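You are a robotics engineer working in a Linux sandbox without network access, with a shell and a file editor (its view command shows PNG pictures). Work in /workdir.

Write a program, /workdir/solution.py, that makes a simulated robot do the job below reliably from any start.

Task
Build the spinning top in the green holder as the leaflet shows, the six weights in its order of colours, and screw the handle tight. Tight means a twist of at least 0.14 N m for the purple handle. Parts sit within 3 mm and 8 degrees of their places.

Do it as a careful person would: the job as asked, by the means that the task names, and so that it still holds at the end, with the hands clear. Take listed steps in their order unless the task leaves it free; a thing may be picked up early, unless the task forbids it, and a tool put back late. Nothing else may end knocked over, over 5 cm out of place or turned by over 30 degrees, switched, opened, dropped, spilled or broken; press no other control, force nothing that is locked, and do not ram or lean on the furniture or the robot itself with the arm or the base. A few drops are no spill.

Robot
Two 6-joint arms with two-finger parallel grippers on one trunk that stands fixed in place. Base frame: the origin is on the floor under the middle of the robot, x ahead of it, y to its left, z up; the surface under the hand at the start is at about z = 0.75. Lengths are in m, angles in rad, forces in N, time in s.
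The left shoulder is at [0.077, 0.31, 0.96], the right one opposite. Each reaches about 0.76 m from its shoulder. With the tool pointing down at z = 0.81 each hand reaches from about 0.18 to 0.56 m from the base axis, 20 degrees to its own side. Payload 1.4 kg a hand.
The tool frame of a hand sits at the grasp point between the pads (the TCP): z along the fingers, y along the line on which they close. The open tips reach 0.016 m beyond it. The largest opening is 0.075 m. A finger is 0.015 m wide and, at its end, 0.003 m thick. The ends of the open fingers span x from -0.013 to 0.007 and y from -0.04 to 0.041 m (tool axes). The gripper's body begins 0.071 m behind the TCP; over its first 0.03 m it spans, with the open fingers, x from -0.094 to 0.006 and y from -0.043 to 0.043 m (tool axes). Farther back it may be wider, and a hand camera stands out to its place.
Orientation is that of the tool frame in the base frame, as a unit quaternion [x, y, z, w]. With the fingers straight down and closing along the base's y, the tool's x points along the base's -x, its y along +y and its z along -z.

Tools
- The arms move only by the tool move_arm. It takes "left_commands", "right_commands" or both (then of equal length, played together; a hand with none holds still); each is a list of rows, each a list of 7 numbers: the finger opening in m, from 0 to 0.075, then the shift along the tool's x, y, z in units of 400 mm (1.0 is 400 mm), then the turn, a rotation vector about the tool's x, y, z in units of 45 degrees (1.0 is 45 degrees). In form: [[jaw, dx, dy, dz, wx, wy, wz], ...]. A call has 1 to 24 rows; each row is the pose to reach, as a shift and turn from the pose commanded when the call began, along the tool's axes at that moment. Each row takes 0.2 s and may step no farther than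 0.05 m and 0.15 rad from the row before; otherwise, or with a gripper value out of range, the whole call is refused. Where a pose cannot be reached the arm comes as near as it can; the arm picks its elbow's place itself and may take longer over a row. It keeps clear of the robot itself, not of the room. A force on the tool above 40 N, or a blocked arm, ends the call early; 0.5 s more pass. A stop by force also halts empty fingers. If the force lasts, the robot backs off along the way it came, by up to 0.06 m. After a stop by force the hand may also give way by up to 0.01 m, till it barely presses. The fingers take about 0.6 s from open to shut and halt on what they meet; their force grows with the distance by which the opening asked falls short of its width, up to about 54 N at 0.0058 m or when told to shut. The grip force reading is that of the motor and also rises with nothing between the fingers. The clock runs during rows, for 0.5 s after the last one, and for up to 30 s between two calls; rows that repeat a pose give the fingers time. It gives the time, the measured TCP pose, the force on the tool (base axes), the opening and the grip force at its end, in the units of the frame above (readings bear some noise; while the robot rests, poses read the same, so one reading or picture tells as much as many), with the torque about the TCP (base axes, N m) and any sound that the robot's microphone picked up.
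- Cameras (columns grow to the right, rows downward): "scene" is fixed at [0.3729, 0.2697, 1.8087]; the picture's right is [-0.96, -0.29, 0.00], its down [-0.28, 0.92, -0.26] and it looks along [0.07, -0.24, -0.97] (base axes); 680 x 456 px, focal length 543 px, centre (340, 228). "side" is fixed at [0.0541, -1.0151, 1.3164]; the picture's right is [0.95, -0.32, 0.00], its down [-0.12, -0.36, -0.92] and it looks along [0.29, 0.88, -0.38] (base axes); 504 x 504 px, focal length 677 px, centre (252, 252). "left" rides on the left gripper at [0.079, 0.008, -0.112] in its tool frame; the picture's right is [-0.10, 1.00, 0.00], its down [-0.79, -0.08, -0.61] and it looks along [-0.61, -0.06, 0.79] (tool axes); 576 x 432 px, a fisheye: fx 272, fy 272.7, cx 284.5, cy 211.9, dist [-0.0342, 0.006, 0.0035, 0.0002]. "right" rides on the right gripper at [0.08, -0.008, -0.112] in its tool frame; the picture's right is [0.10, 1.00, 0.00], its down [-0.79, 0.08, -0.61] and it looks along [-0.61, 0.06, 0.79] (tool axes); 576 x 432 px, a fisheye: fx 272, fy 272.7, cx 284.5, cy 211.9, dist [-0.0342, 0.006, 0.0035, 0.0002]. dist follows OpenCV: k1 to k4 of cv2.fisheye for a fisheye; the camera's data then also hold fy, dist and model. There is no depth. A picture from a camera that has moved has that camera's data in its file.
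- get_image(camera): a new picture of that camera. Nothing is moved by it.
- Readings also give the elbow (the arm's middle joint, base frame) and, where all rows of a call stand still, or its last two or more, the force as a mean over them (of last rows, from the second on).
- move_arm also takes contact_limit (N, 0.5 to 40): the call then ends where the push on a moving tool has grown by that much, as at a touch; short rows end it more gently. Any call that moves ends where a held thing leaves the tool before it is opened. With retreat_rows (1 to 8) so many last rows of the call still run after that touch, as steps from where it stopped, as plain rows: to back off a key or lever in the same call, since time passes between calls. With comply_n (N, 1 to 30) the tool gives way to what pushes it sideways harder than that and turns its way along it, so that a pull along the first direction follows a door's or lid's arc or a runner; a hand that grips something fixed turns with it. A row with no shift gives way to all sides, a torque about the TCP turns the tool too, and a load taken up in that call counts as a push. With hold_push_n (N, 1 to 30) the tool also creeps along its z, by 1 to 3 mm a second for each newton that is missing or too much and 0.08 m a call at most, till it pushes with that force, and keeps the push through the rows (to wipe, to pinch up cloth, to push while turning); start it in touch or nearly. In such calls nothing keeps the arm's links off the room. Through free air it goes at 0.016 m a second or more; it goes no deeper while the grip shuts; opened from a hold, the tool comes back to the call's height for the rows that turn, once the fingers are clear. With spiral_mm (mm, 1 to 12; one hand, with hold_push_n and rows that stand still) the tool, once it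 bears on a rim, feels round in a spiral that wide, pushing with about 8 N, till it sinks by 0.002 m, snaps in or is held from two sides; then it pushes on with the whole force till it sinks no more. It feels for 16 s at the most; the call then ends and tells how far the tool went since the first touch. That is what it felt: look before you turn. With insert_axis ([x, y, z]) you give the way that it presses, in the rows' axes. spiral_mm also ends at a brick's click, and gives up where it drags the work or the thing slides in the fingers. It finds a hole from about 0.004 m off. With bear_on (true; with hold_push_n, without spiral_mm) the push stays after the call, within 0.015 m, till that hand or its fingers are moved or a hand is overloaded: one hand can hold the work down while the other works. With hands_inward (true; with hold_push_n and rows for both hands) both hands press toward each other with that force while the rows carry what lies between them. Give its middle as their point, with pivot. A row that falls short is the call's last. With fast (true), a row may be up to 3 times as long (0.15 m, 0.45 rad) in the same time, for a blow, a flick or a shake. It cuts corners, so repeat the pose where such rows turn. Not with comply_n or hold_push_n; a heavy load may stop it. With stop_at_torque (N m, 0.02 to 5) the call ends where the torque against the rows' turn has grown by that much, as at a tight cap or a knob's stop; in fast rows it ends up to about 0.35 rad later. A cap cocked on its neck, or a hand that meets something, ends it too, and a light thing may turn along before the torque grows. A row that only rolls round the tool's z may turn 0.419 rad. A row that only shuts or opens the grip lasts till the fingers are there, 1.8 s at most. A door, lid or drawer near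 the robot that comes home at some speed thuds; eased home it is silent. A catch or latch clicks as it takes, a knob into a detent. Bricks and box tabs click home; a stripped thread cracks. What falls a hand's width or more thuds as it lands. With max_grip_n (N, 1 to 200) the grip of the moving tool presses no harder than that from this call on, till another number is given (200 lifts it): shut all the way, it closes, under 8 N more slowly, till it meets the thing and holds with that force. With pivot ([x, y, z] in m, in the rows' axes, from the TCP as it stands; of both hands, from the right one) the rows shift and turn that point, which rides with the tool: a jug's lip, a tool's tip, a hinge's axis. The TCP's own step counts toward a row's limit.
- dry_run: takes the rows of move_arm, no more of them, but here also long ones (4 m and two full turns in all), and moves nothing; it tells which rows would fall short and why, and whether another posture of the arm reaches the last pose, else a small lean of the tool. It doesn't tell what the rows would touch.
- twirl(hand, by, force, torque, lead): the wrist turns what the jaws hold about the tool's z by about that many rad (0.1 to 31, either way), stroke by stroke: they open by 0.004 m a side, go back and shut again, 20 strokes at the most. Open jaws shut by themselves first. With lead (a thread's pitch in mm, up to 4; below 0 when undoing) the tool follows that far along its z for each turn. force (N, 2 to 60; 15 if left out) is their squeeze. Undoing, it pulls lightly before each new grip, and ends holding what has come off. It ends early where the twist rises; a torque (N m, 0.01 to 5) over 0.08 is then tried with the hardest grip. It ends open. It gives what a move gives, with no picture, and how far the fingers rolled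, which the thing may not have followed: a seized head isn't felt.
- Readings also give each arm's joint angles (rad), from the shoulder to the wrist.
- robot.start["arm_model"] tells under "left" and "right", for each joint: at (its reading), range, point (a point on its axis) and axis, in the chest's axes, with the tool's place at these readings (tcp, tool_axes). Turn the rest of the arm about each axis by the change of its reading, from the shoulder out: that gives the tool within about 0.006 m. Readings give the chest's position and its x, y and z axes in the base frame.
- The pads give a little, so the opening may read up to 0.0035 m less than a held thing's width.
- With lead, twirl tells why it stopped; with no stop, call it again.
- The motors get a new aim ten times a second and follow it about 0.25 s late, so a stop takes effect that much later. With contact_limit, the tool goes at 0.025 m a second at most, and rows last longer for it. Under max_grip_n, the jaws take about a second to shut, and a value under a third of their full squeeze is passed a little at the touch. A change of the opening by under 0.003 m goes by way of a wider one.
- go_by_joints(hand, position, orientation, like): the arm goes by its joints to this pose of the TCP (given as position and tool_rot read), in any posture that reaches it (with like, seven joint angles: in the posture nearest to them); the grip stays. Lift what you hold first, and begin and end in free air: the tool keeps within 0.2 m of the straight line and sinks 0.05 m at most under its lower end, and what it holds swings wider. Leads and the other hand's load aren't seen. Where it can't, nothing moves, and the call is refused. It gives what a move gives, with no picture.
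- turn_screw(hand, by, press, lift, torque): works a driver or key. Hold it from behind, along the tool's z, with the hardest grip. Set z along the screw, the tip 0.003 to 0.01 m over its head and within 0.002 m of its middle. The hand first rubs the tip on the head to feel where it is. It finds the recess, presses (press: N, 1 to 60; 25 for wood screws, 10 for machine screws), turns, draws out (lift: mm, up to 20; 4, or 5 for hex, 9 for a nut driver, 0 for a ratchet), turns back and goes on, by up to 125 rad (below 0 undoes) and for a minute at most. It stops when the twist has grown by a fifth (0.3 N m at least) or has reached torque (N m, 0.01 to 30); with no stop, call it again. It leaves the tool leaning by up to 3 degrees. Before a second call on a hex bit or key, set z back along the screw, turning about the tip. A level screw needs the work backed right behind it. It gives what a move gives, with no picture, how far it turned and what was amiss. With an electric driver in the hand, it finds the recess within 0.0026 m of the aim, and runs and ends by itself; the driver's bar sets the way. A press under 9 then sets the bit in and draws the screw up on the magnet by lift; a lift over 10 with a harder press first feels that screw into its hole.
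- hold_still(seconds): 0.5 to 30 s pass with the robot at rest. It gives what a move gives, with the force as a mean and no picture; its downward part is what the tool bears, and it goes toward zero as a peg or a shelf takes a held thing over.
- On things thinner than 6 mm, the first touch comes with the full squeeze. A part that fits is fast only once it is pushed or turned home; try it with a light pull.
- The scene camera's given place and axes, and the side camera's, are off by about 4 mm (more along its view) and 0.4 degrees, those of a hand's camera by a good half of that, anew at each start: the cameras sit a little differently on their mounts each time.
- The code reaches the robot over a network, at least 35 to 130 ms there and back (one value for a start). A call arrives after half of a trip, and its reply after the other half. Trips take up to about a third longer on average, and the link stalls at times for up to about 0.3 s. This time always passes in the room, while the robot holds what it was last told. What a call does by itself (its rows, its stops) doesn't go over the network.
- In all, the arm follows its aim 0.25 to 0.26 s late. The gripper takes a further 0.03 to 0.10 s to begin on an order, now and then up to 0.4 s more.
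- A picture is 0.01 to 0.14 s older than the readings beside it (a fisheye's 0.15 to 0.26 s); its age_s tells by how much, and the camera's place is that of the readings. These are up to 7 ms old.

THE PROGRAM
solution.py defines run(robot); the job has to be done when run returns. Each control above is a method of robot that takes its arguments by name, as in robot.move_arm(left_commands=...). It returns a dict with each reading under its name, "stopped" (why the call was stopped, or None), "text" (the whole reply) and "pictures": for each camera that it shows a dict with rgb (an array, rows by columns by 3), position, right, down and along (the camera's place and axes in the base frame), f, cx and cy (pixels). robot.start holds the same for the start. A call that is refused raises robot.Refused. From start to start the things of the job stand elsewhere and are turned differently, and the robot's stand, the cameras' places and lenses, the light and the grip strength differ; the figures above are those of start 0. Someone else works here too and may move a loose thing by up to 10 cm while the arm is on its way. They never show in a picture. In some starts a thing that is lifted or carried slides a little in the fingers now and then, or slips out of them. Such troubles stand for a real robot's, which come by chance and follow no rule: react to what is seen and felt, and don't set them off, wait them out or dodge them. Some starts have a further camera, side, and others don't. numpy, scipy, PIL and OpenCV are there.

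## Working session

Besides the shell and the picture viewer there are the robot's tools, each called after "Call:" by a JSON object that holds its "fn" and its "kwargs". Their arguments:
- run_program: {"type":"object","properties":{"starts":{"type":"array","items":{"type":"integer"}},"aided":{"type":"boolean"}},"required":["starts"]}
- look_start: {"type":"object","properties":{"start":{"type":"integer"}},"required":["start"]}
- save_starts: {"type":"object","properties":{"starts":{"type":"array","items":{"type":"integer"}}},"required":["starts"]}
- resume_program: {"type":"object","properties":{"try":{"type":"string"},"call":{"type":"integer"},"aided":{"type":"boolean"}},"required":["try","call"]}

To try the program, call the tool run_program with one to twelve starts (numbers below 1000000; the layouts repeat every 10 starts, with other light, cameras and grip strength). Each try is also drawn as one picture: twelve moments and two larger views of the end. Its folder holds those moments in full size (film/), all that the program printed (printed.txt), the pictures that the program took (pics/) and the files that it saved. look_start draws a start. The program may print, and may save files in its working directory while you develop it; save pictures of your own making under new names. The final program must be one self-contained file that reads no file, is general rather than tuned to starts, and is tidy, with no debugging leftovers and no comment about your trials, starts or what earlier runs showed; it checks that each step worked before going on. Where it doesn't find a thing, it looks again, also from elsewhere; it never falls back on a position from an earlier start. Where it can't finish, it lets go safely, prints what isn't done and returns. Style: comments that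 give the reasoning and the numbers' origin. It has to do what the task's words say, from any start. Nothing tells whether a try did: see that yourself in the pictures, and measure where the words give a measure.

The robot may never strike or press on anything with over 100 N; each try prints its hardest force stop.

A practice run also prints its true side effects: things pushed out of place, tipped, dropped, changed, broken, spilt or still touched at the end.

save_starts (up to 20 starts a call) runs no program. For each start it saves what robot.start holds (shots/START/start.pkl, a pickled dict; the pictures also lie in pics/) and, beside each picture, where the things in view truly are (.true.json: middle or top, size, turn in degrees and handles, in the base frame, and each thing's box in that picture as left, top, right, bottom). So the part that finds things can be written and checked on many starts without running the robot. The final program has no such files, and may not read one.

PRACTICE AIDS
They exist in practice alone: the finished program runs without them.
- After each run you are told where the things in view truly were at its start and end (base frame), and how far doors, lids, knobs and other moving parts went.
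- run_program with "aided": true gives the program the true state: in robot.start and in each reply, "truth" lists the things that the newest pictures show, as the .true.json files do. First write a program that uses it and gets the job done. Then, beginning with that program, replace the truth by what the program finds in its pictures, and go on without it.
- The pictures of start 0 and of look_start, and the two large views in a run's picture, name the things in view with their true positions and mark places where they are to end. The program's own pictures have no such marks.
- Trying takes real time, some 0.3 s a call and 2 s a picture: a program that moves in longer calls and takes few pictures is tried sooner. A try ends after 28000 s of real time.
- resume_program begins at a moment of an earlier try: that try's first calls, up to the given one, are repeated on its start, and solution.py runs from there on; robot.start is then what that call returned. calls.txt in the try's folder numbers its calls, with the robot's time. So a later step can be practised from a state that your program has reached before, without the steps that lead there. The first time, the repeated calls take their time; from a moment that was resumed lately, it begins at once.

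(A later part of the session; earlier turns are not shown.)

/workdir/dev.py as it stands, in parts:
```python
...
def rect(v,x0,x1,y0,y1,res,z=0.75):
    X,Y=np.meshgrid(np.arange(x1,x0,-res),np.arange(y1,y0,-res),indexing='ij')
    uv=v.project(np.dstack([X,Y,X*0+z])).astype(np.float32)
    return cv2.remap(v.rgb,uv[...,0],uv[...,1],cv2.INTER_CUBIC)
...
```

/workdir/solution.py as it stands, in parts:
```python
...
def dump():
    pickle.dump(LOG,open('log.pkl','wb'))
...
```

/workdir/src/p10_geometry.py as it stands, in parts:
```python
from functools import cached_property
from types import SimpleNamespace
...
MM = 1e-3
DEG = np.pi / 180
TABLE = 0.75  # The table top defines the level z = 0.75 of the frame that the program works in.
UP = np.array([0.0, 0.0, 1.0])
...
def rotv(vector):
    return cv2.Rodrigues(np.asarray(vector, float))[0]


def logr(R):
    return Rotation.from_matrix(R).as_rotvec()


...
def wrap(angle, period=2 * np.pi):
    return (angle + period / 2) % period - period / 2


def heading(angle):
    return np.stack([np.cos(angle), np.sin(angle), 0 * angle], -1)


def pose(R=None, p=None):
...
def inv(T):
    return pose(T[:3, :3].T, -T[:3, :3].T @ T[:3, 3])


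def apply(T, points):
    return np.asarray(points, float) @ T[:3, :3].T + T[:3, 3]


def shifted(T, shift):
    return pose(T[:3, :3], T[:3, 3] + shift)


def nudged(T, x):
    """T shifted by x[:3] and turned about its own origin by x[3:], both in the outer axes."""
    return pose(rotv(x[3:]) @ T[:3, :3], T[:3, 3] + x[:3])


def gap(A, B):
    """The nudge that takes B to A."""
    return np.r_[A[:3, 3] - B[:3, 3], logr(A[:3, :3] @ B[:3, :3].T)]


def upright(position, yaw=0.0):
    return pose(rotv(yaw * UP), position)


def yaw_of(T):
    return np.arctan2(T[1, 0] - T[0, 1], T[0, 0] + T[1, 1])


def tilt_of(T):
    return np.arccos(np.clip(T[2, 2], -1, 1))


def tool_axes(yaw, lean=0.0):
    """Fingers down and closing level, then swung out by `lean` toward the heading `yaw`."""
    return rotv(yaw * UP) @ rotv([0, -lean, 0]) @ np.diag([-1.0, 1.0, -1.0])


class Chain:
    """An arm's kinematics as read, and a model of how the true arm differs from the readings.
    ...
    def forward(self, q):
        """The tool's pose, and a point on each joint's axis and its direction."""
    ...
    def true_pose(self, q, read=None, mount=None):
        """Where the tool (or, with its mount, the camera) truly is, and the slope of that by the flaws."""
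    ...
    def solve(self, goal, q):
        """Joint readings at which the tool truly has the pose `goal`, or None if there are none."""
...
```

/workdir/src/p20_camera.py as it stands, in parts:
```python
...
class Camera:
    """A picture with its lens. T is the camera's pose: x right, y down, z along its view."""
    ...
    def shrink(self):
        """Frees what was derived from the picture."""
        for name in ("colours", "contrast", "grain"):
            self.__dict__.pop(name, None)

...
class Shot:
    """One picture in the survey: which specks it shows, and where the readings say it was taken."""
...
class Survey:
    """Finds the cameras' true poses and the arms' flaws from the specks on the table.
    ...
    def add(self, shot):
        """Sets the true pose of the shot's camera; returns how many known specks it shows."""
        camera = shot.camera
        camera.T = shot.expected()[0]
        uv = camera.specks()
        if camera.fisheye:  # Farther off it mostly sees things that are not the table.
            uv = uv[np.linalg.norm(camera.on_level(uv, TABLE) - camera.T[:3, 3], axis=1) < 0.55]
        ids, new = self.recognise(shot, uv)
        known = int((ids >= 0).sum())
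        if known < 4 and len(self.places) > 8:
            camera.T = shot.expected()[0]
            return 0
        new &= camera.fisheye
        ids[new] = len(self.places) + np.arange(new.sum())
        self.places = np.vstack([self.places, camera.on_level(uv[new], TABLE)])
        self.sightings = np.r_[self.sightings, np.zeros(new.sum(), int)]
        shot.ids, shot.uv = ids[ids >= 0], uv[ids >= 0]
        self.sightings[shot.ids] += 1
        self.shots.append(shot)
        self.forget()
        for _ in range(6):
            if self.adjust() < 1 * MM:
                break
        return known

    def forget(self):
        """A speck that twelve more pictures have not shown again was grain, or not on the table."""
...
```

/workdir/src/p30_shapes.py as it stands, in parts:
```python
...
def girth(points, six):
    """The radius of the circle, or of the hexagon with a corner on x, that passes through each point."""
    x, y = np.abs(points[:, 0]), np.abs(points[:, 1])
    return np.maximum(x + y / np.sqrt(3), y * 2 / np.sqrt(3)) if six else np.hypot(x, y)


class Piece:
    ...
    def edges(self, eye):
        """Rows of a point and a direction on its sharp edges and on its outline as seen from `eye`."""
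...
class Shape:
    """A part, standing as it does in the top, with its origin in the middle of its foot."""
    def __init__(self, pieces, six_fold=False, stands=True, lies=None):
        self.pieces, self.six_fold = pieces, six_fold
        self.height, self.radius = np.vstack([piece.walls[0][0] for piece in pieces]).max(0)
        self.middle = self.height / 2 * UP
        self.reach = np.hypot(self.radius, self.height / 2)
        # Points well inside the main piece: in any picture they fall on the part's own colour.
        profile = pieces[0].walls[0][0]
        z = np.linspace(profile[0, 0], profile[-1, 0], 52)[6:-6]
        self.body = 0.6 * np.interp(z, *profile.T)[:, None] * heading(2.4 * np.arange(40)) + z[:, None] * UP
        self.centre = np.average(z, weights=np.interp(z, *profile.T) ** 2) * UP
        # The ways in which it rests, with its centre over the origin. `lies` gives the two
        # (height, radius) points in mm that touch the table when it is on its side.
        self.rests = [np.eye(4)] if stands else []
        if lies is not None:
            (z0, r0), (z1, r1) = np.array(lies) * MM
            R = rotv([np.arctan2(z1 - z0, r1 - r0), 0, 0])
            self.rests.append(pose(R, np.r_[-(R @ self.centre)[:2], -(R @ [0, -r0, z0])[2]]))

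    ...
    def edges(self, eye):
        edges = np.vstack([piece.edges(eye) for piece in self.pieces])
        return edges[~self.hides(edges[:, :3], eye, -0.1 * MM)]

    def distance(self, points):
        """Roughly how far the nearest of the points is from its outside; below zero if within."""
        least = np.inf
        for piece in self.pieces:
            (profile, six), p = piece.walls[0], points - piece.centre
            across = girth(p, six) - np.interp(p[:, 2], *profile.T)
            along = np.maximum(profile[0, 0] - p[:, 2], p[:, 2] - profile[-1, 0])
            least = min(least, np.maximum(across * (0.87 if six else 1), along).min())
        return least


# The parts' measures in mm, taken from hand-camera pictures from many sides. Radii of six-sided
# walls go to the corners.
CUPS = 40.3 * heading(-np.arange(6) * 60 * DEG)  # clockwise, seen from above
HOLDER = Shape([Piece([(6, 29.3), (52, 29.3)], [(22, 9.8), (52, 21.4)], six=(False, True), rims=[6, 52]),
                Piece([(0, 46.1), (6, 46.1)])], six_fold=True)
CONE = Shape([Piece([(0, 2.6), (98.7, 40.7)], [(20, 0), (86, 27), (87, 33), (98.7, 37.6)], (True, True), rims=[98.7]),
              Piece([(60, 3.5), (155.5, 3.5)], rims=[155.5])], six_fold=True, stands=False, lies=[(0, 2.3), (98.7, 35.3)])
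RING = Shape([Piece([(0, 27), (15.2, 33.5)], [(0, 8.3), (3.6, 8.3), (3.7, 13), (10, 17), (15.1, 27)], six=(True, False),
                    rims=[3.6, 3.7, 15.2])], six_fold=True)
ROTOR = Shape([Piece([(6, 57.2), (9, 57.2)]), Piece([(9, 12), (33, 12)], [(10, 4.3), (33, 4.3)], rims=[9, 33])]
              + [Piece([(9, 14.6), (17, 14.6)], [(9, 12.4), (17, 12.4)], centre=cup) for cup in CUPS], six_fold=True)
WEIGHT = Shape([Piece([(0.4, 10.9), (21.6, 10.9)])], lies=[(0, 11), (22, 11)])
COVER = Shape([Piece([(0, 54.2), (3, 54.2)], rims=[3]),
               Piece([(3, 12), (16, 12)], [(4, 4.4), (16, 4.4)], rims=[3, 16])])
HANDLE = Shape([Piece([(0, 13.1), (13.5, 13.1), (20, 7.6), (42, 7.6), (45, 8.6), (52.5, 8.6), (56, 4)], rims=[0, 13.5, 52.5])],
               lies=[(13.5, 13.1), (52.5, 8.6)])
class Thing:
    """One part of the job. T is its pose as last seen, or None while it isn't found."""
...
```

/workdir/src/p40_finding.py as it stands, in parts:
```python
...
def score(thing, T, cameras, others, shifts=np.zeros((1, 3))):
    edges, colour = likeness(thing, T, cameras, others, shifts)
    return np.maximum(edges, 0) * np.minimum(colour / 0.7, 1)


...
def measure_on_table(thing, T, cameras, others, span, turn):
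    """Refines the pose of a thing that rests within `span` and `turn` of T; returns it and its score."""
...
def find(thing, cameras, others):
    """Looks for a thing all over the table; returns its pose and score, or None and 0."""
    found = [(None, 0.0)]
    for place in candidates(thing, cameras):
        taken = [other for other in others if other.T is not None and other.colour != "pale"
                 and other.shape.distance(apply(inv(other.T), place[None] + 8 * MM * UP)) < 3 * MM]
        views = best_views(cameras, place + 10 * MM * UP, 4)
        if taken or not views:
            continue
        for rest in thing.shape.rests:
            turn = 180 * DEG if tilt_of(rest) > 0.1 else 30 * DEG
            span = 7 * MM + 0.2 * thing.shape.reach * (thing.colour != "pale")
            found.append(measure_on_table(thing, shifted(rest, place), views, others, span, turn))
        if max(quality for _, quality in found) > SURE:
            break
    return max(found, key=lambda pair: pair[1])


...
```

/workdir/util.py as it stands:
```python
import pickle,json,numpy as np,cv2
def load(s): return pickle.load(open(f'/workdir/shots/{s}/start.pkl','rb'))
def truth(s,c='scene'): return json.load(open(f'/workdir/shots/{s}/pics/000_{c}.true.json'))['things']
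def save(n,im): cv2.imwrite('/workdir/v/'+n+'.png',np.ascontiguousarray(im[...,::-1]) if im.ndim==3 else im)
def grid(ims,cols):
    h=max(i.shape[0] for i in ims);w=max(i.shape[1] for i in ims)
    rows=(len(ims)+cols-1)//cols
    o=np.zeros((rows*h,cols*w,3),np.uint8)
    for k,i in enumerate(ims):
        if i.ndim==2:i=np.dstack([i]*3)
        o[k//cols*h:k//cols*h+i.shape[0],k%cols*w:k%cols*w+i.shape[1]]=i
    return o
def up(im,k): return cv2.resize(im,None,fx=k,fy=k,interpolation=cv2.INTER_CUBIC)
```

```bash
cd /workdir && python - <<'E'
import re
p='src/p30_shapes.py';s=open(p).read()
old=s[s.index('    def distance(self, points):'):s.index('# The parts\' measures')]
new='''    def distance(self, points):
        """Roughly how far each point is from its outside; below zero if within."""
        least = np.full(len(points), np.inf)
        for piece in self.pieces:
            (profile, six), p = piece.walls[0], points - piece.centre
            across = girth(p, six) - np.interp(p[:, 2], *profile.T)
            along = np.maximum(profile[0, 0] - p[:, 2], p[:, 2] - profile[-1, 0])
            least = np.minimum(least, np.maximum(across * (0.87 if six else 1), along))
        return least


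'''
s=s.replace(old,new)
s=s.replace('''        self.reach = np.hypot(self.radius, self.height / 2)
''','''        self.reach = np.hypot(self.radius, self.height / 2)
        self.skin = np.vstack([piece.edges(np.array([1.0, 0, 0]))[::3, :3] for piece in pieces])
''')
open(p,'w').write(s)
p='src/p40_finding.py';s=open(p).read()
s=s.replace("place[None] + 8 * MM * UP)) < 3 * MM]","place[None] + 8 * MM * UP))[0] < 3 * MM]")
open(p,'w').write(s.rstrip()+'\n\n\n')
E
cat > src/p50_arm.py <<'E'
# ---------------------------------------------------------------- moving an arm

OPEN = 75 * MM


class Trouble(Exception):
    """A step has not worked as it should."""


def paced(way, step, turn):
    """Poses along way(0..1), a row apart, that start and end gently and never step farther than given."""
    shares = np.linspace(0, 1, 21)
    poses = [way(share) for share in shares]
    gaps = np.array([gap(b, a) for a, b in zip(poses, poses[1:])])
    rows = np.r_[0, np.cumsum(np.maximum(np.linalg.norm(gaps[:, :3], axis=1) / step,
                                         np.linalg.norm(gaps[:, 3:], axis=1) / turn) + 1e-6)]
    count = int(rows[-1] + 3)
    speed = np.minimum(np.minimum(np.arange(count), np.arange(count)[::-1]) + 1, 3)
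    return [way(share) for share in np.interp(np.cumsum(speed) / speed.sum() * rows[-1], rows, shares)]


class Arm:
    """Moves one arm to true poses of its tool, although commands and readings are off from these."""

    def __init__(self, robot, side):
        start = robot.start
        self.robot, self.side, self.sign = robot, side, 1 if side == "left" else -1
        self.chain = Chain(start["arm_model"][side], start["chest position"], start["chest axes"])
        self.note(start)
        self.aim, self.jaw = self.read.copy(), OPEN  # What it has last been told.
        self.mount = None                            # The camera's given pose in the tool frame.
        self.extra = np.zeros(6)                     # What the last picture showed beyond the modelled flaws.
        self.held, self.hold = None, None            # The thing in the fingers and its pose in the tool frame.

    def note(self, reply):
        reading = {key[len(self.side) + 1:]: value for key, value in reply.items() if key.startswith(self.side + "_")}
        self.read = pose(Rotation.from_quat(reading["tool_rot"]).as_matrix(), reading["position"])
        self.q = np.array(reading["joint angles"])[Chain.USED]
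        self.force, self.torque = np.array(reading["force"]), np.array(reading["wrist_torque"])
        self.width, self.squeeze = reading["width"], reading["finger_force"]

    @property
    def tool(self):
        return nudged(self.chain.true_pose(self.q, self.read)[0], self.extra)

    def azimuth(self, point):
        return np.arctan2(*(point - self.chain.point[0])[1::-1])

    def posture(self, goal):
        """Joint readings, with the elbow up, for a true pose of the tool; None if it is out of reach."""
        return self.chain.solve(goal, np.array([-self.azimuth(goal[:3, 3]), 0.6, 1.4, 0.8, np.pi / 2, 0]))

    def play(self, aims, **options):
        """Commands the poses, one to a row; returns why the robot stopped early, or None."""
        for first in range(0, len(aims), 24):
            part = aims[first:first + 24]
            steps = [inv(self.aim) @ aim for aim in part]
            rows = [np.r_[self.jaw, step[:3, 3] / 0.4, logr(step[:3, :3]) / (45 * DEG)].tolist() for step in steps]
            reply = self.robot.move_arm(**{self.side + "_commands": rows}, **options)
            lag = gap(self.aim, self.read)
            self.note(reply)
            if reply["stopped"]:  # The command now lies where the tool has got to.
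                self.aim = nudged(self.read, lag)
                return reply["stopped"]
            self.aim = part[-1]
        return None

    def drive(self, aims):
        stopped = self.play(aims)
        if stopped:
            raise Trouble(stopped)

    def rest(self, seconds=0.5):
        self.note(self.robot.hold_still(seconds=seconds))

    def set_jaw(self, opening, **options):
        self.jaw = float(np.clip(opening, 0, OPEN))
        self.play([self.aim] * 2, **options)

    def travel(self, postures):
        """Goes through the postures by the joints, which keeps every pose on the way within reach."""
        lag, aims = gap(self.aim, self.chain.forward(self.q)[0]), []
        for a, b in zip([self.q] + postures, postures):
            aims += paced(lambda share: nudged(self.chain.forward(a + share * (b - a))[0], lag), 40 * MM, 0.13)
        self.extra = np.zeros(6)
        self.drive(aims + aims[-1:])

    def aim_for(self, goal):
        """The command that takes the tool to a true pose not far from where it is."""
        here, there = self.chain.solve(self.tool, self.q), self.chain.solve(goal, self.q)
        if here is None or there is None:
            return nudged(self.aim, gap(goal, self.tool))
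        return nudged(self.aim, gap(self.chain.forward(there)[0], self.chain.forward(here)[0]))

    def glide(self, goal, step=15 * MM):
        """Goes straight to a true pose."""
        aim, way = self.aim, gap(self.aim_for(goal), self.aim)
        self.drive(paced(lambda share: nudged(aim, share * way), step, 0.1))

    def settle(self, goal, tolerance, point=np.zeros(3)):
        """Edges on, against the joints' friction, till a point of the tool is where the goal has it."""
        for _ in range(7):
            turn = gap(goal, self.tool)[3:]
            turn *= np.linalg.norm(turn) > 0.6 * DEG
            miss = apply(goal, point) - apply(nudged(self.tool, np.r_[0, 0, 0, turn]), point)
            dbg("   settle", miss / MM, gap(goal, self.tool)[3:] / DEG, level=2)  #DBG
            if np.linalg.norm(miss * [1, 1, 0.6]) < tolerance and not turn.any():
                return True
            way = np.r_[miss, turn]
            self.drive([nudged(self.aim, way * min(0.9, 10 * MM / np.linalg.norm(way * [1, 1, 1, 0.1, 0.1, 0.1])))] * 2)
        return False

    def look(self, survey, loaded=False):
        """A picture from the hand's camera, with its true pose."""
        camera = Camera(self.robot.get_image(camera=self.side)["pictures"][self.side])
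        if self.mount is None:
            self.mount = inv(self.read) @ camera.T
        self.read = camera.T @ inv(self.mount)
        camera.known = survey.add(Shot(camera, self.chain, self.q, self.read, loaded))
        camera.mount, camera.jaw = nudged(self.mount, self.chain.flaw[16:]), self.width
        self.extra = gap(camera.T @ inv(camera.mount), self.chain.true_pose(self.q, self.read)[0])
        dbg("   look", self.side, camera.known, self.extra[:3] / MM, self.extra[3:] / DEG, level=2)  #DBG
        return camera


E
cat > src/p60_planning.py <<'E'
# ---------------------------------------------------------------- choosing grips and ways

def hand_balls(jaw):
    """Balls that fill the hand: rows of centre (tool frame), radius and the room that each needs."""
    rows = []
    for z in np.array([15.5, 10, 3, -5, -14, -22, -30, -37, -47, -62]) * MM:
        back, thickness = np.interp(z, FINGER[0], FINGER[1]), np.interp(z, FINGER[0], FINGER[2])
        need = np.interp(z, [-47 * MM, -10 * MM, 10 * MM], [5 * MM, 1.2 * MM, 0.5 * MM])
        for x in np.linspace(back, 7 * MM, 3 + int(-back / (12 * MM))):
            rows += [(x, side * (jaw / 2 + out), z, 0, need) for side in (1, -1) for out in (0, thickness)]
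    body = [(x, y, -86, 15, 6) for x in (-79, -56, -32, -9) for y in (-28, 0, 28)]
    body += [(-44, 0, z, 34, 6) for z in (-115, -145, -175)]
    body += [(x, 0, -120, 9, 6) for x in (0, 15, 30, 45, 60)] + [(88, 0, -124, 22, 7)]  # The camera on its stalk.
    return np.vstack([rows, np.array(body) * MM])


def arm_balls(chain, q):
    """The same for the forearm and the wrist, in the base frame."""
    _, points, _ = chain.forward(q)
    centres = np.vstack([np.linspace(points[2], points[3], 8), points[4]])
    return np.c_[centres, np.tile([45 * MM, 10 * MM], (len(centres), 1))]


def placed(T, balls):
    return np.c_[apply(T, balls[:, :3]), balls[:, 3:]]


def room(balls, things, slack=0.0):
    """The least distance of a ball from the table, the robot's beam and the things, over what it needs."""
    p, radius, need = balls[:, :3], balls[:, 3] + slack, balls[:, 4]
    free = np.minimum(p[:, 2] - TABLE, np.maximum(p[:, 0] - 0.135, p[:, 2] - 0.91))
    for thing in things:
        if thing.T is not None:
            own = apply(inv(thing.T), p)
            near = np.linalg.norm(own - thing.shape.middle, axis=1) < thing.shape.reach + radius + 3 * need + 2 * MM
            if near.any():
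                free[near] = np.minimum(free[near], thing.shape.distance(own[near]))
    return min(((free - radius) / need).min(), 3.0)


def load_room(shape, T, things):
    """The same for a carried part. Both ways round, since a thin rod can pass between the points of a disc."""
    least = room(np.c_[apply(T, shape.skin), np.tile([0, 5 * MM], (len(shape.skin), 1))], things)
    for thing in things:
        if thing.T is not None and np.linalg.norm(apply(T, shape.middle) - apply(thing.T, thing.shape.middle)) < (
                shape.reach + thing.shape.reach + 15 * MM):
            least = min(least, shape.distance(apply(inv(T) @ thing.T, thing.shape.skin)).min() / (5 * MM))
    return least


def raised(arm, T, rise):
    """The posture `rise` above a pose, drawn toward the shoulder as far as the reach demands."""
    for pull in np.arange(0, 0.2, 0.015):
        q = arm.posture(shifted(T, rise * UP - pull * heading(arm.azimuth(T[:3, 3]))))
        if q is not None:
            return q
    return None


def route(arm, goal, things):
    """Postures that lead to the posture `goal` over the things, no higher than needed."""
    hand = hand_balls(max(arm.jaw, arm.width))

    def room_at(q):
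        T = arm.chain.true_pose(q)[0]
        least = room(np.vstack([placed(T, hand), arm_balls(arm.chain, q)]), things, 10 * MM)
        return least if arm.held is None else min(least, load_room(arm.held.shape, T @ arm.hold, things))

    def room_along(postures, enough):
        least = 3.0
        for a, b in zip([arm.q] + postures, postures):
            for q in np.linspace(a, b, 2 + int(np.abs((b - a) * [1, 1, 1, 0.5, 0.4, 0.3]).max() / 0.025)):
                least = min(least, room_at(q))
                if least < enough:
                    return least
        return least

    ends = [arm.chain.true_pose(q)[0] for q in (arm.q, goal)]
    wanted = min(room_at(arm.q), room_at(goal)) - 0.3
    best, most = None, -np.inf
    for over in (None, 0.0, 0.03, 0.06, 0.1, 0.14, 0.18):
        level = -np.inf if over is None else max(T[2, 3] for T in ends) + over
        way = [raised(arm, T, level - T[2, 3]) for T in ends if level > T[2, 3] + 5 * MM] + [goal]
        if all(q is not None for q in way):
            least = room_along(way, most)
            if least > most:
                best, most = way, least
            if least >= wanted:
                break
    dbg("   route", over, "%.1f of %.1f" % (most, wanted), level=2 if most >= wanted else 1)  #DBG
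    if most < min(wanted, 0) - 1:
        raise Trouble("no free way for the arm")
    return best


class Handling:
    """How a kind of part is gripped and fitted, in mm from its foot.

    The pads meet it at `grip`, where it is `width` wide. Its foot ends up at `seat` on the part that
    carries it, starts to engage `entry` above that, and is let go `short` above it.
    """

    def __init__(self, grip, width, seat, entry, short, play):
        self.grip, self.width, self.seat, self.entry, self.short, self.play = np.array([grip, width, seat, entry, short, play]) * MM


PAD = np.array([0, 0, 8 * MM])  # The middle of the pads' ends, in the tool frame.
HANDLING = {CONE: Handling(grip=141, width=7, seat=4, entry=48, short=1, play=3),
            RING: Handling(grip=18.5, width=58, seat=86.5, entry=69, short=5.5, play=2),
            ROTOR: Handling(grip=24, width=24, seat=99, entry=56.5, short=1, play=0.8),
            WEIGHT: Handling(grip=20, width=22, seat=9, entry=8, short=1, play=1.4),
            COVER: Handling(grip=15, width=24, seat=132, entry=23.5, short=1, play=0.9),
            HANDLE: Handling(grip=13.5, width=26.2, seat=148, entry=7.5, short=0, play=0.8)}
HOVER = 70 * MM  # From this height over a grip the hand clears all that is loose on the table.


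def grips(thing, azimuth):
    """Poses of the tool in the thing's frame with which the fingers close level on it, and their leans."""
    if tilt_of(thing.T) > 0.3:
        rolls = np.arctan2(thing.T[2, 1], thing.T[2, 0]) + np.array([0, np.pi])
    elif thing.shape is RING:  # With a corner on the tool's x, two flats face the pads.
        rolls = np.arange(6) * 60 * DEG
    else:
        rolls = azimuth - yaw_of(thing.T) + np.arange(-100, 101, 20) * DEG
    for roll in rolls:
        for lean in np.array([0, 10, 17, 24, 30, 35, 40, 45, 50, 55, 60]) * DEG:
            R = tool_axes(roll, lean)
            yield pose(R, HANDLING[thing.shape].grip * UP - R @ PAD), lean


def twist_of(arm, T):
    """How far the hand is turned away from the arm's own heading."""
    return wrap(np.arctan2(-T[0, 1], T[1, 1]) - arm.azimuth(T[:3, 3]))


def strain(arm, T, jaw, things, slack=0.0):
    """A cost for working at this pose: it grows near the end of the reach and near things."""
    least = room(placed(T, hand_balls(jaw)), things, slack)
    q = arm.posture(T) if least > 0.3 else None
    if q is None:
        return np.inf
    least = min(least, room(arm_balls(arm.chain, q), things))
    spare = np.minimum(q - arm.chain.range[:, 0], arm.chain.range[:, 1] - q)
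    return (3 - least) ** 2 + 20 * (least < 1) + 25 * max(0.9 - q[2], 0) ** 2 + 100 * (np.maximum(0.2 - spare, 0) ** 2).sum()


def best_seat(arm, thing, grip, seat, things, limit=np.inf):
    """The seat's turn, of those that look alike, at which the part is best fitted with this grip, and the cost."""
    how = HANDLING[thing.shape]
    if thing.shape.six_fold:
        seats = [seat @ upright([0, 0, 0], k * 60 * DEG) for k in range(6)]
    else:
        seats = [seat @ upright([0, 0, 0], turn * DEG - twist_of(arm, seat @ grip)) for turn in range(-60, 61, 20)]
    best = None
    for cost, option in sorted((((twist_of(arm, s @ grip) / (40 * DEG)) ** 2, s) for s in seats), key=lambda pair: pair[0]):
        for rise in (how.short, how.entry + 20 * MM):
            if cost < limit:
                cost += strain(arm, shifted(option @ grip, rise * UP), how.width + 8 * MM, things) / 2
        if cost < limit:
            best, limit = option, cost
    return best, limit


def plan(arms, thing, seat, things):
    """The arm and grip with which a thing is best taken from the table and brought to its seat."""
    how, others = HANDLING[thing.shape], [other for other in things if other is not thing]
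    jaw = min(how.width + 16 * MM, OPEN)
    # A lean of some 20 degrees reaches far and still lets the camera look down on the work.
    options = [(((lean - 22 * DEG) / (18 * DEG)) ** 2 + (twist_of(arm, thing.T @ grip) / (60 * DEG)) ** 2 + 0.3 * i, arm, grip)
               for i, arm in enumerate(arms) for grip, lean in grips(thing, arm.azimuth(thing.centre))]
    best, limit = None, 60.0
    for cost, arm, grip in sorted(options, key=lambda option: option[0]):
        if cost >= limit or abs(twist_of(arm, thing.T @ grip)) > 125 * DEG:
            continue
        if room(placed(thing.T @ grip, hand_balls(jaw)), [thing]) < 1:
            continue
        cost += strain(arm, thing.T @ grip, jaw, others, 1 * MM)
        if cost < limit and raised(arm, thing.T @ grip, HOVER) is not None:
            turned, more = best_seat(arm, thing, grip, seat, others, limit - cost)
            if turned is not None:
                best, limit = (arm, grip), cost + more
    if best is None:
        raise Trouble(f"no hand can take the {thing.name} to its place")
    dbg(" plan", thing.name, best[0].side, "cost %.1f lean %.0f twist %.0f" % (limit, np.arccos(-best[1][2, 2]) / DEG, twist_of(best[0], thing.T @ best[1]) / DEG))  #DBG
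    return best


E
sed -i 's/^def hand_balls/@cache\ndef hand_balls/' src/p60_planning.py; sed -i 's/^from functools import cached_property/from functools import cache, cached_property/' src/p10_geometry.py
cat >> dev.py <<'E'
def dbg(*a,level=1):
    if level<=1: print(*[np.round(x,1) if isinstance(x,np.ndarray) else x for x in a])
SH={'cone':CONE,'ring':RING,'rotor':ROTOR,'weight':WEIGHT,'cover':COVER,'handle':HANDLE}
def tpose(t):
    sh=SH[t['name'].split()[-1]];R=rotv([0,0,t['yaw']*DEG])@rotv([t['tilt']*DEG,0,0]);return pose(R,np.array(t['centre'])-R@sh.middle)
E
cat > d_plan.py <<'E'
from dev import *
from types import SimpleNamespace as NS
for s in range(10):
    st=load(s);rb=NS(start=st);arms=[Arm(rb,'left'),Arm(rb,'right')]
    TT={}
    for c in ('scene','side','left','right'):
        for k in (s,s+10,s+20):
            for t in truth(k,c):
                if t['name'].split()[-1] in SH and not t['name'].startswith('brown') and abs(t['centre'][1])<.45:TT[(t['name'],round(t['centre'][0],3),round(t['centre'][1],3))]=t
    th=[]
    for t in TT.values():
        x=Thing(t['name'],SH[t['name'].split()[-1]],'x');x.T=tpose(t);th.append(x)
    h=Thing('holder',HOLDER,'green');h.T,q=find(h,[Camera(st['pictures']['scene'])],[x for x in th if x.shape is ROTOR]);th.append(h)
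    o=[];t0=time.time()
    import dev;dev.dbg=lambda *a,level=1:o.append('%s %s%s'%(a[1].split()[-1][:3],a[2][0].upper(),a[3].replace('cost ',' ').replace('lean ','').replace('twist ','')))
    cone=h.T@pose(p=[0,0,.004]);k=0
    for sh in (CONE,RING,ROTOR,WEIGHT,COVER,HANDLE):
        for x in [x for x in th if x.shape is sh]:
            seat=cone if sh is CONE else cone@pose(p=HANDLING[sh].seat*UP)
            if sh is WEIGHT: seat=seat@pose(p=CUPS[k%6]*MM+.099*UP);k+=1
            try: plan(arms,x,seat,th)
            except Trouble as e:o.append('FAIL '+x.name)
            x.T=seat
    print(s,len(th),np.round(h.T[:2,3],3),'%.1fs'%(time.time()-t0),' | '.join(o))
E
python d_plan.py
```

```text
0 12 [0.453 0.062] 0.6s con L 2.4 40 -55 | rin L 0.0 24 -11 | rot L 0.2 30 0 | wei R 3.4 40 20 | wei L 0.0 24 0 | wei L 28.7 50 -81 | wei R 0.3 24 0 | wei L 0.0 24 0 | wei L 0.0 24 0 | cov R 0.5 30 0 | han L 0.8 24 -20
1 12 [ 0.449 -0.055] 1.2s con L 3.1 50 -42 | rin L 0.6 30 35 | rot L 0.3 30 20 | wei R 3.7 40 61 | wei R 0.6 24 0 | wei R 0.3 24 0 | wei R 0.3 24 0 | wei L 1.0 30 -20 | wei R 0.6 17 0 | cov R 1.9 45 0 | han L 0.2 30 0
2 12 [ 0.507 -0.004] 2.4s con L 2.9 45 -52 | rin L 0.2 30 4 | rot L 0.4 30 -20 | wei L 0.6 30 0 | wei R 0.8 30 0 | wei R 0.3 24 0 | wei R 0.3 24 0 | wei R 0.3 24 0 | wei L 0.5 35 0 | cov R 5.4 50 0 | FAIL purple handle
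3 14 [0.421 0.069] 1.1s con L 1.8 45 8 | rin L 0.2 24 10 | rot L 0.5 17 20 | rot L 0.1 24 -20 | wei R 0.8 30 0 | wei R 0.3 24 0 | wei L 0.3 24 0 | wei R 0.9 35 0 | wei R 0.3 24 0 | wei R 0.9 30 20 | wei R 0.8 30 0 | cov L 0.1 24 0 | han L 0.0 24 0
4 12 [0.848 0.018] 40.0s FAIL orange cone | FAIL white ring | FAIL green rotor | FAIL red weight | FAIL yellow weight | FAIL blue weight | FAIL red weight | FAIL yellow weight | FAIL blue weight | FAIL clear cover | FAIL purple handle
5 12 [0.451 0.054] 1.7s con L 1.8 30 -55 | rin R 1.5 40 4 | rot L 0.0 24 0 | wei R 0.9 30 0 | wei L 0.0 24 0 | wei L 0.4 17 -20 | wei R 2.2 45 0 | wei L 4.2 10 0 | wei L 0.5 35 0 | cov L 0.7 35 -20 | han L 0.0 24 0
6 12 [0.463 0.106] 1.1s con L 2.2 45 -1 | rin L 0.3 24 -17 | rot L 0.1 24 0 | wei L 0.1 24 0 | wei R 0.8 35 0 | wei R 0.5 24 0 | wei R 2.4 45 20 | wei L 0.0 24 0 | wei L 0.3 30 20 | cov L 0.6 35 -20 | han R 2.0 45 20
7 12 [0.448 0.046] 0.5s con L 1.8 35 -55 | rin L 0.1 24 12 | rot L 1.1 35 -40 | wei L 0.0 24 0 | wei R 0.3 24 0 | wei R 0.3 24 0 | wei R 0.3 24 0 | wei L 2.0 45 20 | wei L 0.3 24 0 | cov R 0.5 30 0 | han L 0.0 24 0
8 12 [0.423 0.075] 1.8s con L 2.6 50 8 | rin R 1.4 30 28 | rot L 0.2 24 20 | wei L 1.5 10 20 | wei R 0.3 24 0 | FAIL blue weight | wei L 4.1 50 -20 | wei R 0.3 24 0 | wei R 0.8 30 0 | cov L 0.1 24 -20 | han L 0.0 24 0
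9 15 [0.456 0.033] 1.4s con R 2.8 30 -90 | rin L 0.1 24 5 | rin L 0.1 24 5 | rot L 0.3 30 -20 | rot L 0.1 24 -20 | wei R 0.7 30 0 | wei R 0.3 24 0 | wei R 0.3 24 0 | wei R 0.9 35 0 | wei L 0.0 24 0 | wei R 0.8 30 0 | wei R 1.1 35 0 | cov L 0.7 35 -20 | han L 1.8 17 0
```

```bash
cd /workdir && cat > d_lay.py <<'E'
from dev import *
ims=[]
for s in (2,8,4,5):
    st=load(s);c=Camera(st['pictures']['scene'])
    im=rect(c,0.1,0.85,-0.4,0.45,0.0015)
    im=np.clip(im*(190/np.percentile(im,90)),0,255).astype(np.uint8)
    ims.append(im)
    if s in(2,8):print(s,[(t['name'],t['centre'][:2]) for t in truth(s) if 'brown' not in t['name']])
save('a',grid(ims,2))
E
python d_lay.py
```

```text
2 [('orange cone', [0.386, 0.156]), ('white ring', [0.489, 0.216]), ('green rotor', [0.63, 0.156]), ('red weight', [0.385, -0.131]), ('yellow weight', [0.464, -0.198]), ('blue weight', [0.319, 0.026]), ('red weight', [0.417, -0.221]), ('yellow weight', [0.577, -0.139]), ('blue weight', [0.36, -0.23]), ('clear cover', [0.676, -0.035]), ('purple handle', [0.56, -0.062])]
8 [('orange cone', [0.233, 0.101]), ('white ring', [0.262, 0.253]), ('green rotor', [0.506, 0.256]), ('red weight', [0.453, -0.036]), ('yellow weight', [0.593, -0.113]), ('blue weight', [0.505, 0.02]), ('red weight', [0.712, 0.132]), ('yellow weight', [0.5, -0.108]), ('blue weight', [0.535, -0.147]), ('clear cover', [0.571, 0.102]), ('purple handle', [0.327, 0.001])]
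```

View /workdir/v/a.png

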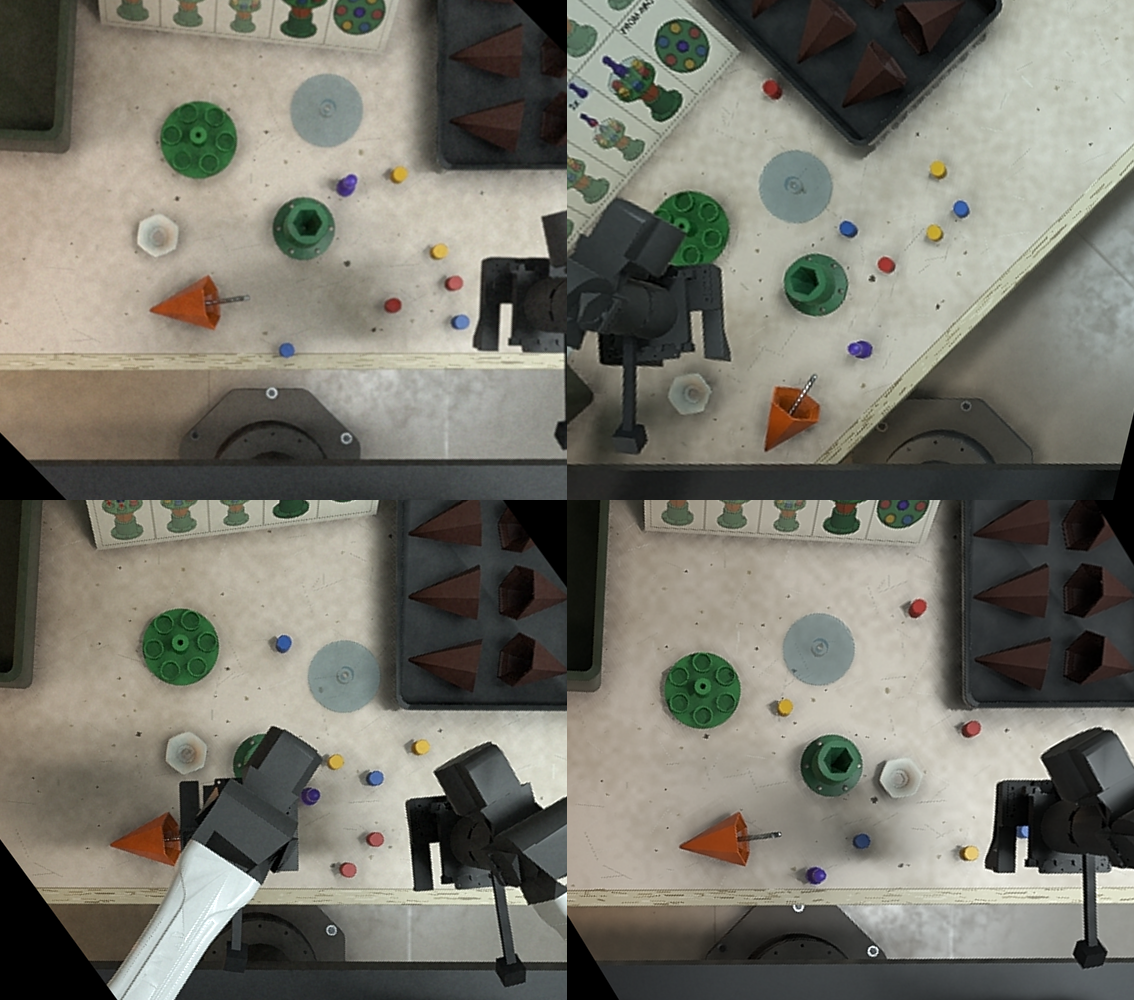

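```bash
cd /workdir
cat > src/p70_job.py <<'E'
# ---------------------------------------------------------------- the job

# Where a hand looks from at first: x, y (to its own side), z, its twist and its lean in degrees.
# The poses differ in every joint, so that the flaws can be told apart.
SURVEY = [(0.36, 0.16, 0.96, 0, 0), (0.40, 0.08, 0.93, -15, -4), (0.52, 0.20, 0.92, 20, 17),
          (0.56, 0.06, 0.90, -10, 30), (0.40, 0.00, 0.90, 70, 8), (0.38, 0.20, 0.89, -70, -18)]


def spread_about(T, pivot, shift, turn, axes=np.eye(3)):
    """The covariance of a nudge of T that may shift along the axes and turn about them through a pivot."""
    modes = np.block([[axes * shift, np.cross(axes.T, T[:3, 3] - pivot).T * turn], [np.zeros((3, 3)), axes * turn]])
    return modes @ modes.T


class Job:
    def __init__(self, robot):
        self.robot = robot
        self.arms = [Arm(robot, "left"), Arm(robot, "right")]
        self.survey = Survey([arm.chain for arm in self.arms])
        self.holder, self.rotor = Thing("green holder", HOLDER, "green"), Thing("green rotor", ROTOR, "green")
        self.cone, self.handle = Thing("orange cone", CONE, "orange"), Thing("purple handle", HANDLE, "purple")
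        self.ring, self.cover = Thing("white ring", RING, "pale"), Thing("clear cover", COVER, "pale")
        self.weights = [Thing(colour + " weight", WEIGHT, colour) for colour in ("blue", "yellow", "red") * 2]
        self.things = [self.holder, self.rotor, self.cone, self.handle, *self.weights, self.ring, self.cover]
        self.parts = [self.cone, self.ring, self.rotor, *self.weights, self.cover, self.handle]
        self.out = None  # The arm that is over the table.

    def besides(self, *things):
        return [thing for thing in self.things if thing not in things]

    def park(self, arm):
        arm.travel(route(arm, arm.posture(pose(tool_axes(0.5 * arm.sign), [0.25, 0.45 * arm.sign, 1.02])), self.besides(arm.held)))
        self.out = None

    def go(self, arm, posture):
        if self.out not in (None, arm):
            self.park(self.out)
        self.out = arm
        arm.travel(route(arm, posture, self.besides(arm.held)))

    def scene(self):
        camera = Camera(self.robot.get_image(camera="scene")["pictures"]["scene"])
        self.survey.add(Shot(camera))
        return camera

    def look_around(self):
        self.park(self.arms[1])
        views = []
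        for arm in self.arms:
            for x, y, z, twist, lean in SURVEY:
                place = np.array([x, y * arm.sign, z])
                self.go(arm, raised(arm, pose(tool_axes(arm.azimuth(place) + twist * DEG * arm.sign, lean * DEG), place), 0))
                arm.rest()
                views.append(arm.look(self.survey))
        self.park(self.out)
        views.append(self.scene())
        for thing in self.things:
            thing.T, quality = find(thing, views, self.besides(thing))
            dbg("found", thing.name, "%.2f" % quality, versus(thing))  #DBG

    def seat(self, thing):
        carrier, aside = self.cone, 0
        if thing is self.cone:
            carrier = self.holder
        elif thing in self.weights:
            carrier, aside = self.rotor, CUPS[self.weights.index(thing)] * MM
        return carrier.T @ pose(p=aside + HANDLING[thing.shape].seat * UP)

    def take(self, arm, thing, grip):
        how, others = HANDLING[thing.shape], self.besides(thing)
        arm.jaw = min(how.width + 16 * MM, OPEN)
        self.go(arm, raised(arm, thing.T @ grip, HOVER))
        arm.rest()
        views = [arm.look(self.survey)]
        thing.T, quality = measure_on_table(thing, thing.T, views, others, 10 * MM, 8 * DEG)
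        dbg("  hover %.2f" % quality, versus(thing))  #DBG
        arm.glide(shifted(thing.T @ grip, 22 * MM * UP), 25 * MM)
        arm.glide(thing.T @ grip)
        views.append(arm.look(self.survey))
        thing.T, quality = measure_on_table(thing, thing.T, views, others, 2 * MM, 0)
        dbg("  at grip %.2f" % quality, versus(thing))  #DBG
        arm.settle(thing.T @ grip, 0.8 * MM, PAD)
        arm.set_jaw(0)
        arm.held, arm.hold = thing, inv(arm.tool) @ thing.T
        dbg("  shut", arm.width, arm.squeeze, arm.force)  #DBG
        arm.glide(shifted(arm.tool, 25 * MM * UP))
        self.measure_in_hand(arm, arm.look(self.survey))

    def measure_in_hand(self, arm, camera):
        thing, tool = arm.held, arm.tool
        T, pad, others = tool @ arm.hold, apply(tool, PAD), self.besides(thing)
        before = score(thing, T, [camera], others)[0]
        spread = spread_about(T, pad, np.array([0.7, 0.7, 0.7]) * MM, np.array([1, 1.5, 1]) * DEG, tool[:3, :3])
        thing.T = fit([(thing.shape, T)], [camera], others, spread)
        dbg("  in hand %.2f %.2f" % (before, score(thing, thing.T, [camera], others)[0]), mmdeg(gap(inv(tool) @ thing.T, arm.hold)), versus(thing), camera.known)  #DBG
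        arm.hold = inv(tool) @ thing.T

    def measure_top(self, cameras):
        built = [thing for thing in self.parts if thing.built_in] or [self.holder]
        T = built[0].T
        spread = spread_about(T, T[:3, 3] + 0.03 * UP, np.array([0.5, 0.5, 0.3]) * MM, np.array([0.5, 0.5, 1.5]) * DEG)
        if built[0] is self.holder:
            spread = spread_about(T, T[:3, 3], np.array([0.5, 0.5, 0.01]) * MM, np.array([0.01, 0.01, 1.5]) * DEG)
        change = fit([(thing.shape, thing.T) for thing in built], cameras, self.besides(*built), spread) @ inv(T)
        for thing in built:
            thing.T = change @ thing.T
        dbg("  top", mmdeg(gap(built[0].T, T)), versus(built[-1]))  #DBG

    def fit_in(self, arm):
        thing = arm.held
        how, others = HANDLING[thing.shape], self.besides(thing)
        turn = inv(self.seat(thing)) @ best_seat(arm, thing, inv(arm.hold), self.seat(thing), others)[0]

        def goal(rise):
            return self.seat(thing) @ turn @ pose(p=rise * UP) @ inv(arm.hold)

        self.go(arm, raised(arm, goal(how.entry), 20 * MM))
        arm.rest()
        for _ in range(2):
            camera = arm.look(self.survey)
            self.measure_in_hand(arm, camera)
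            self.measure_top([camera])
            if _ == 0:
                arm.glide(goal(how.entry + 4 * MM))
            arm.settle(goal(how.entry + 3 * MM), how.play / 2, arm.hold[:3, 3])
        for rise in (how.entry - 5 * MM, how.short):
            arm.glide(goal(rise), 8 * MM)
            arm.rest()
            dbg("  down to %.1f" % (rise / MM), mmdeg(gap(arm.tool, goal(rise))), arm.force)  #DBG
        self.measure_in_hand(arm, arm.look(self.survey, True))
        if thing is self.handle:
            return
        arm.set_jaw(how.width + 8 * MM)
        arm.held, thing.built_in = None, True
        views = [arm.look(self.survey)]
        arm.glide(shifted(arm.tool, (how.entry + 20 * MM) * UP))
        views.append(arm.look(self.survey))
        T = self.seat(thing) @ turn
        thing.T = fit([(thing.shape, T)], views, others, spread_about(T, apply(T, thing.shape.centre), 2 * MM, 3 * DEG), reaches=(6, 4, 3, 2, 1.5))
        dbg("PLACED", thing.name, "%.2f" % score(thing, thing.T, views, others)[0], mmdeg(gap(thing.T, T)), versus(thing), thing.T[:3, 3] / MM)  #DBG

    def build(self):
        if self.holder.T is None:
            self.look_around()
        for thing in self.parts:
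            if not thing.built_in:
                checkpoint(self, thing.name)  #DBG
                arm, grip = plan(sorted(self.arms, key=lambda arm: arm is not self.out), thing, self.seat(thing), self.things)
                self.take(arm, thing, grip)
                self.fit_in(arm)
        checkpoint(self, "end")  #DBG


def run(robot):
    Job(robot).build()
E
cat > src/x_dev.py <<'E'


# ================================================================ dev shim
import pickle, sys, types, traceback, time
np.set_printoptions(precision=1, suppress=True, linewidth=220)
DEV = SimpleNamespace(calls=0, truth=[], log=[], looks=[], t=0, job=None, out=open('full.txt', 'w'))
def mmdeg(x): return np.r_[x[:3] / MM, x[3:] / DEG]
def dbg(*a, level=1):
    text = ' '.join('[' + ' '.join('%.1f' % v for v in x.ravel()) + ']' if isinstance(x, np.ndarray) else str(x) for x in a)
    DEV.out.write('%d%s%s\n' % (DEV.calls, ' ' if level <= 1 else '~', text)); DEV.out.flush()
    if level <= 0: print(text)
def versus(thing):
    if thing.T is None: return 'none'
    tr = [t for t in DEV.truth if t['name'] == thing.name]
    p = apply(thing.T, thing.shape.middle)
    if not tr: return 'at(%.0f %.0f %.0f)t%.1f' % (*(p / MM), tilt_of(thing.T) / DEG)
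    t = min(tr, key=lambda t: np.linalg.norm(p - t['centre']))
    return 'err(%.1f %.1f %.1f)z%.0f t%.1f/%d' % (*((p - t['centre']) / MM), t['centre'][2] / MM, tilt_of(thing.T) / DEG, t['tilt'])
class Proxy:
    def __init__(s, robot): s.r = robot; s.start = robot.start; s.Refused = robot.Refused
    def __getattr__(s, name):
        def call(**kw):
            r = getattr(s.r, name)(**kw); DEV.calls += 1; DEV.t = r.get('t', DEV.t)
            if name == 'get_image' and 'truth' in r: DEV.truth = r['truth']
            DEV.log.append((DEV.calls, name, {k: v for k, v in kw.items() if not k.endswith('commands')}, {k: v for k, v in r.items() if k != 'pictures'}))
            odd = [x for x in r.get('text', '').split('\n') if name != 'get_image' and x and not x.startswith(('left_', 'right_', 'chest', 't:', 'left joints', 'right joints', 'truth'))]
            if odd: dbg('  !', name, str(odd)[:400])
            return r
        return call
SHAPES = {k: v for k, v in globals().items() if isinstance(v, Shape)}
_m = sys.modules['sol'] = types.ModuleType('sol')
for _k, _v in list(globals().items()):
    if isinstance(_v, type) and _v.__module__ == Shape.__module__ and _v is not Shape: _v.__module__ = 'sol'; setattr(_m, _k, _v)
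class Pick(pickle.Pickler):
    def persistent_id(s, o):
        if isinstance(o, Shape): return [k for k, v in SHAPES.items() if v is o][0]
        if isinstance(o, Proxy): return 'robot'
        if isinstance(o, np.ndarray) and o.ndim >= 2 and o.shape[0] > 400 and o.shape[1] > 400 and o.shape[0] != o.shape[1]: return 'none'
def checkpoint(job, name):
    dbg('CHECKPOINT', name, 't=%.0f cpu=%.0f' % (DEV.t, time.process_time()))
    with open('cp%d.pkl' % DEV.calls, 'wb') as f: Pick(f).dump(job)
_look = Arm.look
def look(self, survey, loaded=False):
    c = _look(self, survey, loaded)
    DEV.looks.append(dict(call=DEV.calls, side=self.side, T=c.T.copy(), mount=c.mount, jaw=c.jaw, tool=self.tool, hold=self.hold, held=None if self.held is None else DEV.job.things.index(self.held),
                          things=[(t.name, None if t.T is None else t.T.copy(), t.built_in) for t in DEV.job.things], truth=DEV.truth, q=self.q, read=self.read, known=c.known))
    return c
Arm.look = look
def run(robot):
    robot = Proxy(robot)
    if RESUME:
        class Un(pickle.Unpickler):
            def persistent_load(s, k): return robot if k == 'robot' else SHAPES.get(k)
        job = Un(open(RESUME, 'rb')).load(); DEV.calls = int(RESUME.split('cp')[-1][:-4])
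    else:
        job = Job(robot)
    DEV.job = job
    try:
        experiment(job) if 'experiment' in globals() else job.build()
    except Exception:
        dbg(traceback.format_exc()[-900:], level=0)
    finally:
        pickle.dump((DEV.log, DEV.looks), open('log.pkl', 'wb'))
        dbg('calls', DEV.calls, 't', DEV.t, 'cpu %.0f' % time.process_time(), level=0)
E
cat > build.sh <<'E'
#!/bin/bash
# ./build.sh final | dev [resume.pkl] [experiment.py]
cd /workdir
if [ "$1" = final ]; then cat src/p*.py | grep -v '#DBG$' > solution.py
else ( cat src/p*.py; echo "RESUME='$2'"; cat src/x_dev.py $3 ) > solution.py; fi
python -m py_compile solution.py && wc -l solution.py
E
chmod +x build.sh
python - <<'E'
p='/workdir/src/p20_camera.py';s=open(p).read()
s=s.replace('''        self.shots.append(shot)
        self.forget()''','''        for earlier in self.shots[:-2]:
            earlier.camera.shrink()
        self.shots.append(shot)
        self.forget()''')
open(p,'w').write(s)
E
./build.sh dev
```

```text
1349 solution.py
```

Call:
{"fn": "run_program", "kwargs": {"starts": [7], "aided": true}}

```text
start 7: the program ran to its end; ended at 27 s after 19 calls; force stops 0; side effects: none; picture: runs/007_start7/film.png
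truly, at the start (base frame, m): orange cone middle [0.336, 0.206, 0.777], turned 6.0 degrees; white ring middle [0.446, 0.249, 0.758], turned 4.0 degrees; green rotor middle [0.62, 0.109, 0.766], turned -59.0 degrees; red weight middle [0.4, -0.108, 0.761], turned 3.0 degrees; yellow weight middle [0.466, -0.08, 0.761], turned -84.0 degrees; blue weight middle [0.437, -0.194, 0.761], turned -161.0 degrees; red weight middle [0.42, -0.242, 0.761], turned 84.0 degrees; yellow weight middle [0.354, 0.065, 0.761], turned -145.0 degrees; blue weight middle [0.351, -0.145, 0.761], turned 10.0 degrees; clear cover middle [0.58, -0.045, 0.758], turned -11.0 degrees; purple handle middle [0.505, 0.163, 0.778], turned -127.0 degrees; glue bottle middle [0.57, -0.5, 0.804], turned -80.0 degrees; cone holder middle [0.555, -0.61, 0.776], turned -90.0 degrees; brown cone middle [0.597, -0.359, 0.772], turned 174.0 degrees
truly, at the end (base frame, m): orange cone middle [0.336, 0.206, 0.777], turned 6.0 degrees; white ring middle [0.446, 0.249, 0.758], turned 4.0 degrees; green rotor middle [0.62, 0.109, 0.766], turned -59.0 degrees; red weight middle [0.4, -0.108, 0.761], turned 3.0 degrees; yellow weight middle [0.466, -0.08, 0.761], turned -84.0 degrees; blue weight middle [0.437, -0.194, 0.761], turned -161.0 degrees; red weight middle [0.42, -0.242, 0.761], turned 84.0 degrees; yellow weight middle [0.354, 0.065, 0.761], turned -145.0 degrees; blue weight middle [0.351, -0.145, 0.761], turned 10.0 degrees; clear cover middle [0.58, -0.045, 0.758], turned -11.0 degrees; purple handle middle [0.505, 0.163, 0.778], turned -127.0 degrees; glue bottle middle [0.57, -0.5, 0.804], turned -80.0 degrees; cone holder middle [0.555, -0.61, 0.776], turned -90.0 degrees; brown cone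 middle [0.597, -0.359, 0.772], turned 174.0 degrees
^^^^^^^^^^^^^^^^^^^^^^^^^^^^^^^^^^^^^^^^^^^^^^^^^^^^^^^^^^^^^^^^^^^^^^^^
  File "solution.py", line 1166, in go
    self.park(self.out)
    ~~~~~~~~~^^^^^^^^^^
  File "solution.py", line 1161, in park
    arm.travel(route(arm, arm.posture(pose(tool_axes(0.5 * arm.sign), [0.25, 0.45 * arm.sign, 1.02])), self.besides(arm.held)))
               ~~~~~^^^^^^^^^^^^^^^^^^^^^^^^^^^^^^^^^^^^^^^^^^^^^^^^^^^^^^^^^^^^^^^^^^^^^^^^^^^^^^^^^^^^^^^^^^^^^^^^^^^^^^^^^^
  File "solution.py", line 1020, in route
    ends = [arm.chain.true_pose(q)[0] for q in (arm.q, goal)]
            ~~~~~~~~~~~~~~~~~~~^^^
  File "solution.py", line 137, in true_pose
    T, points, axes = self.forward(q)
                      ~~~~~~~~~~~~^^^
  File "solution.py", line 116, in forward
    R = R @ rotv(self.axis[i] * (q[i] - self.at[i]))
                                 ~^^^
TypeError: 'NoneType' object is not subscriptable

calls 19 t 26.7 cpu 1
```

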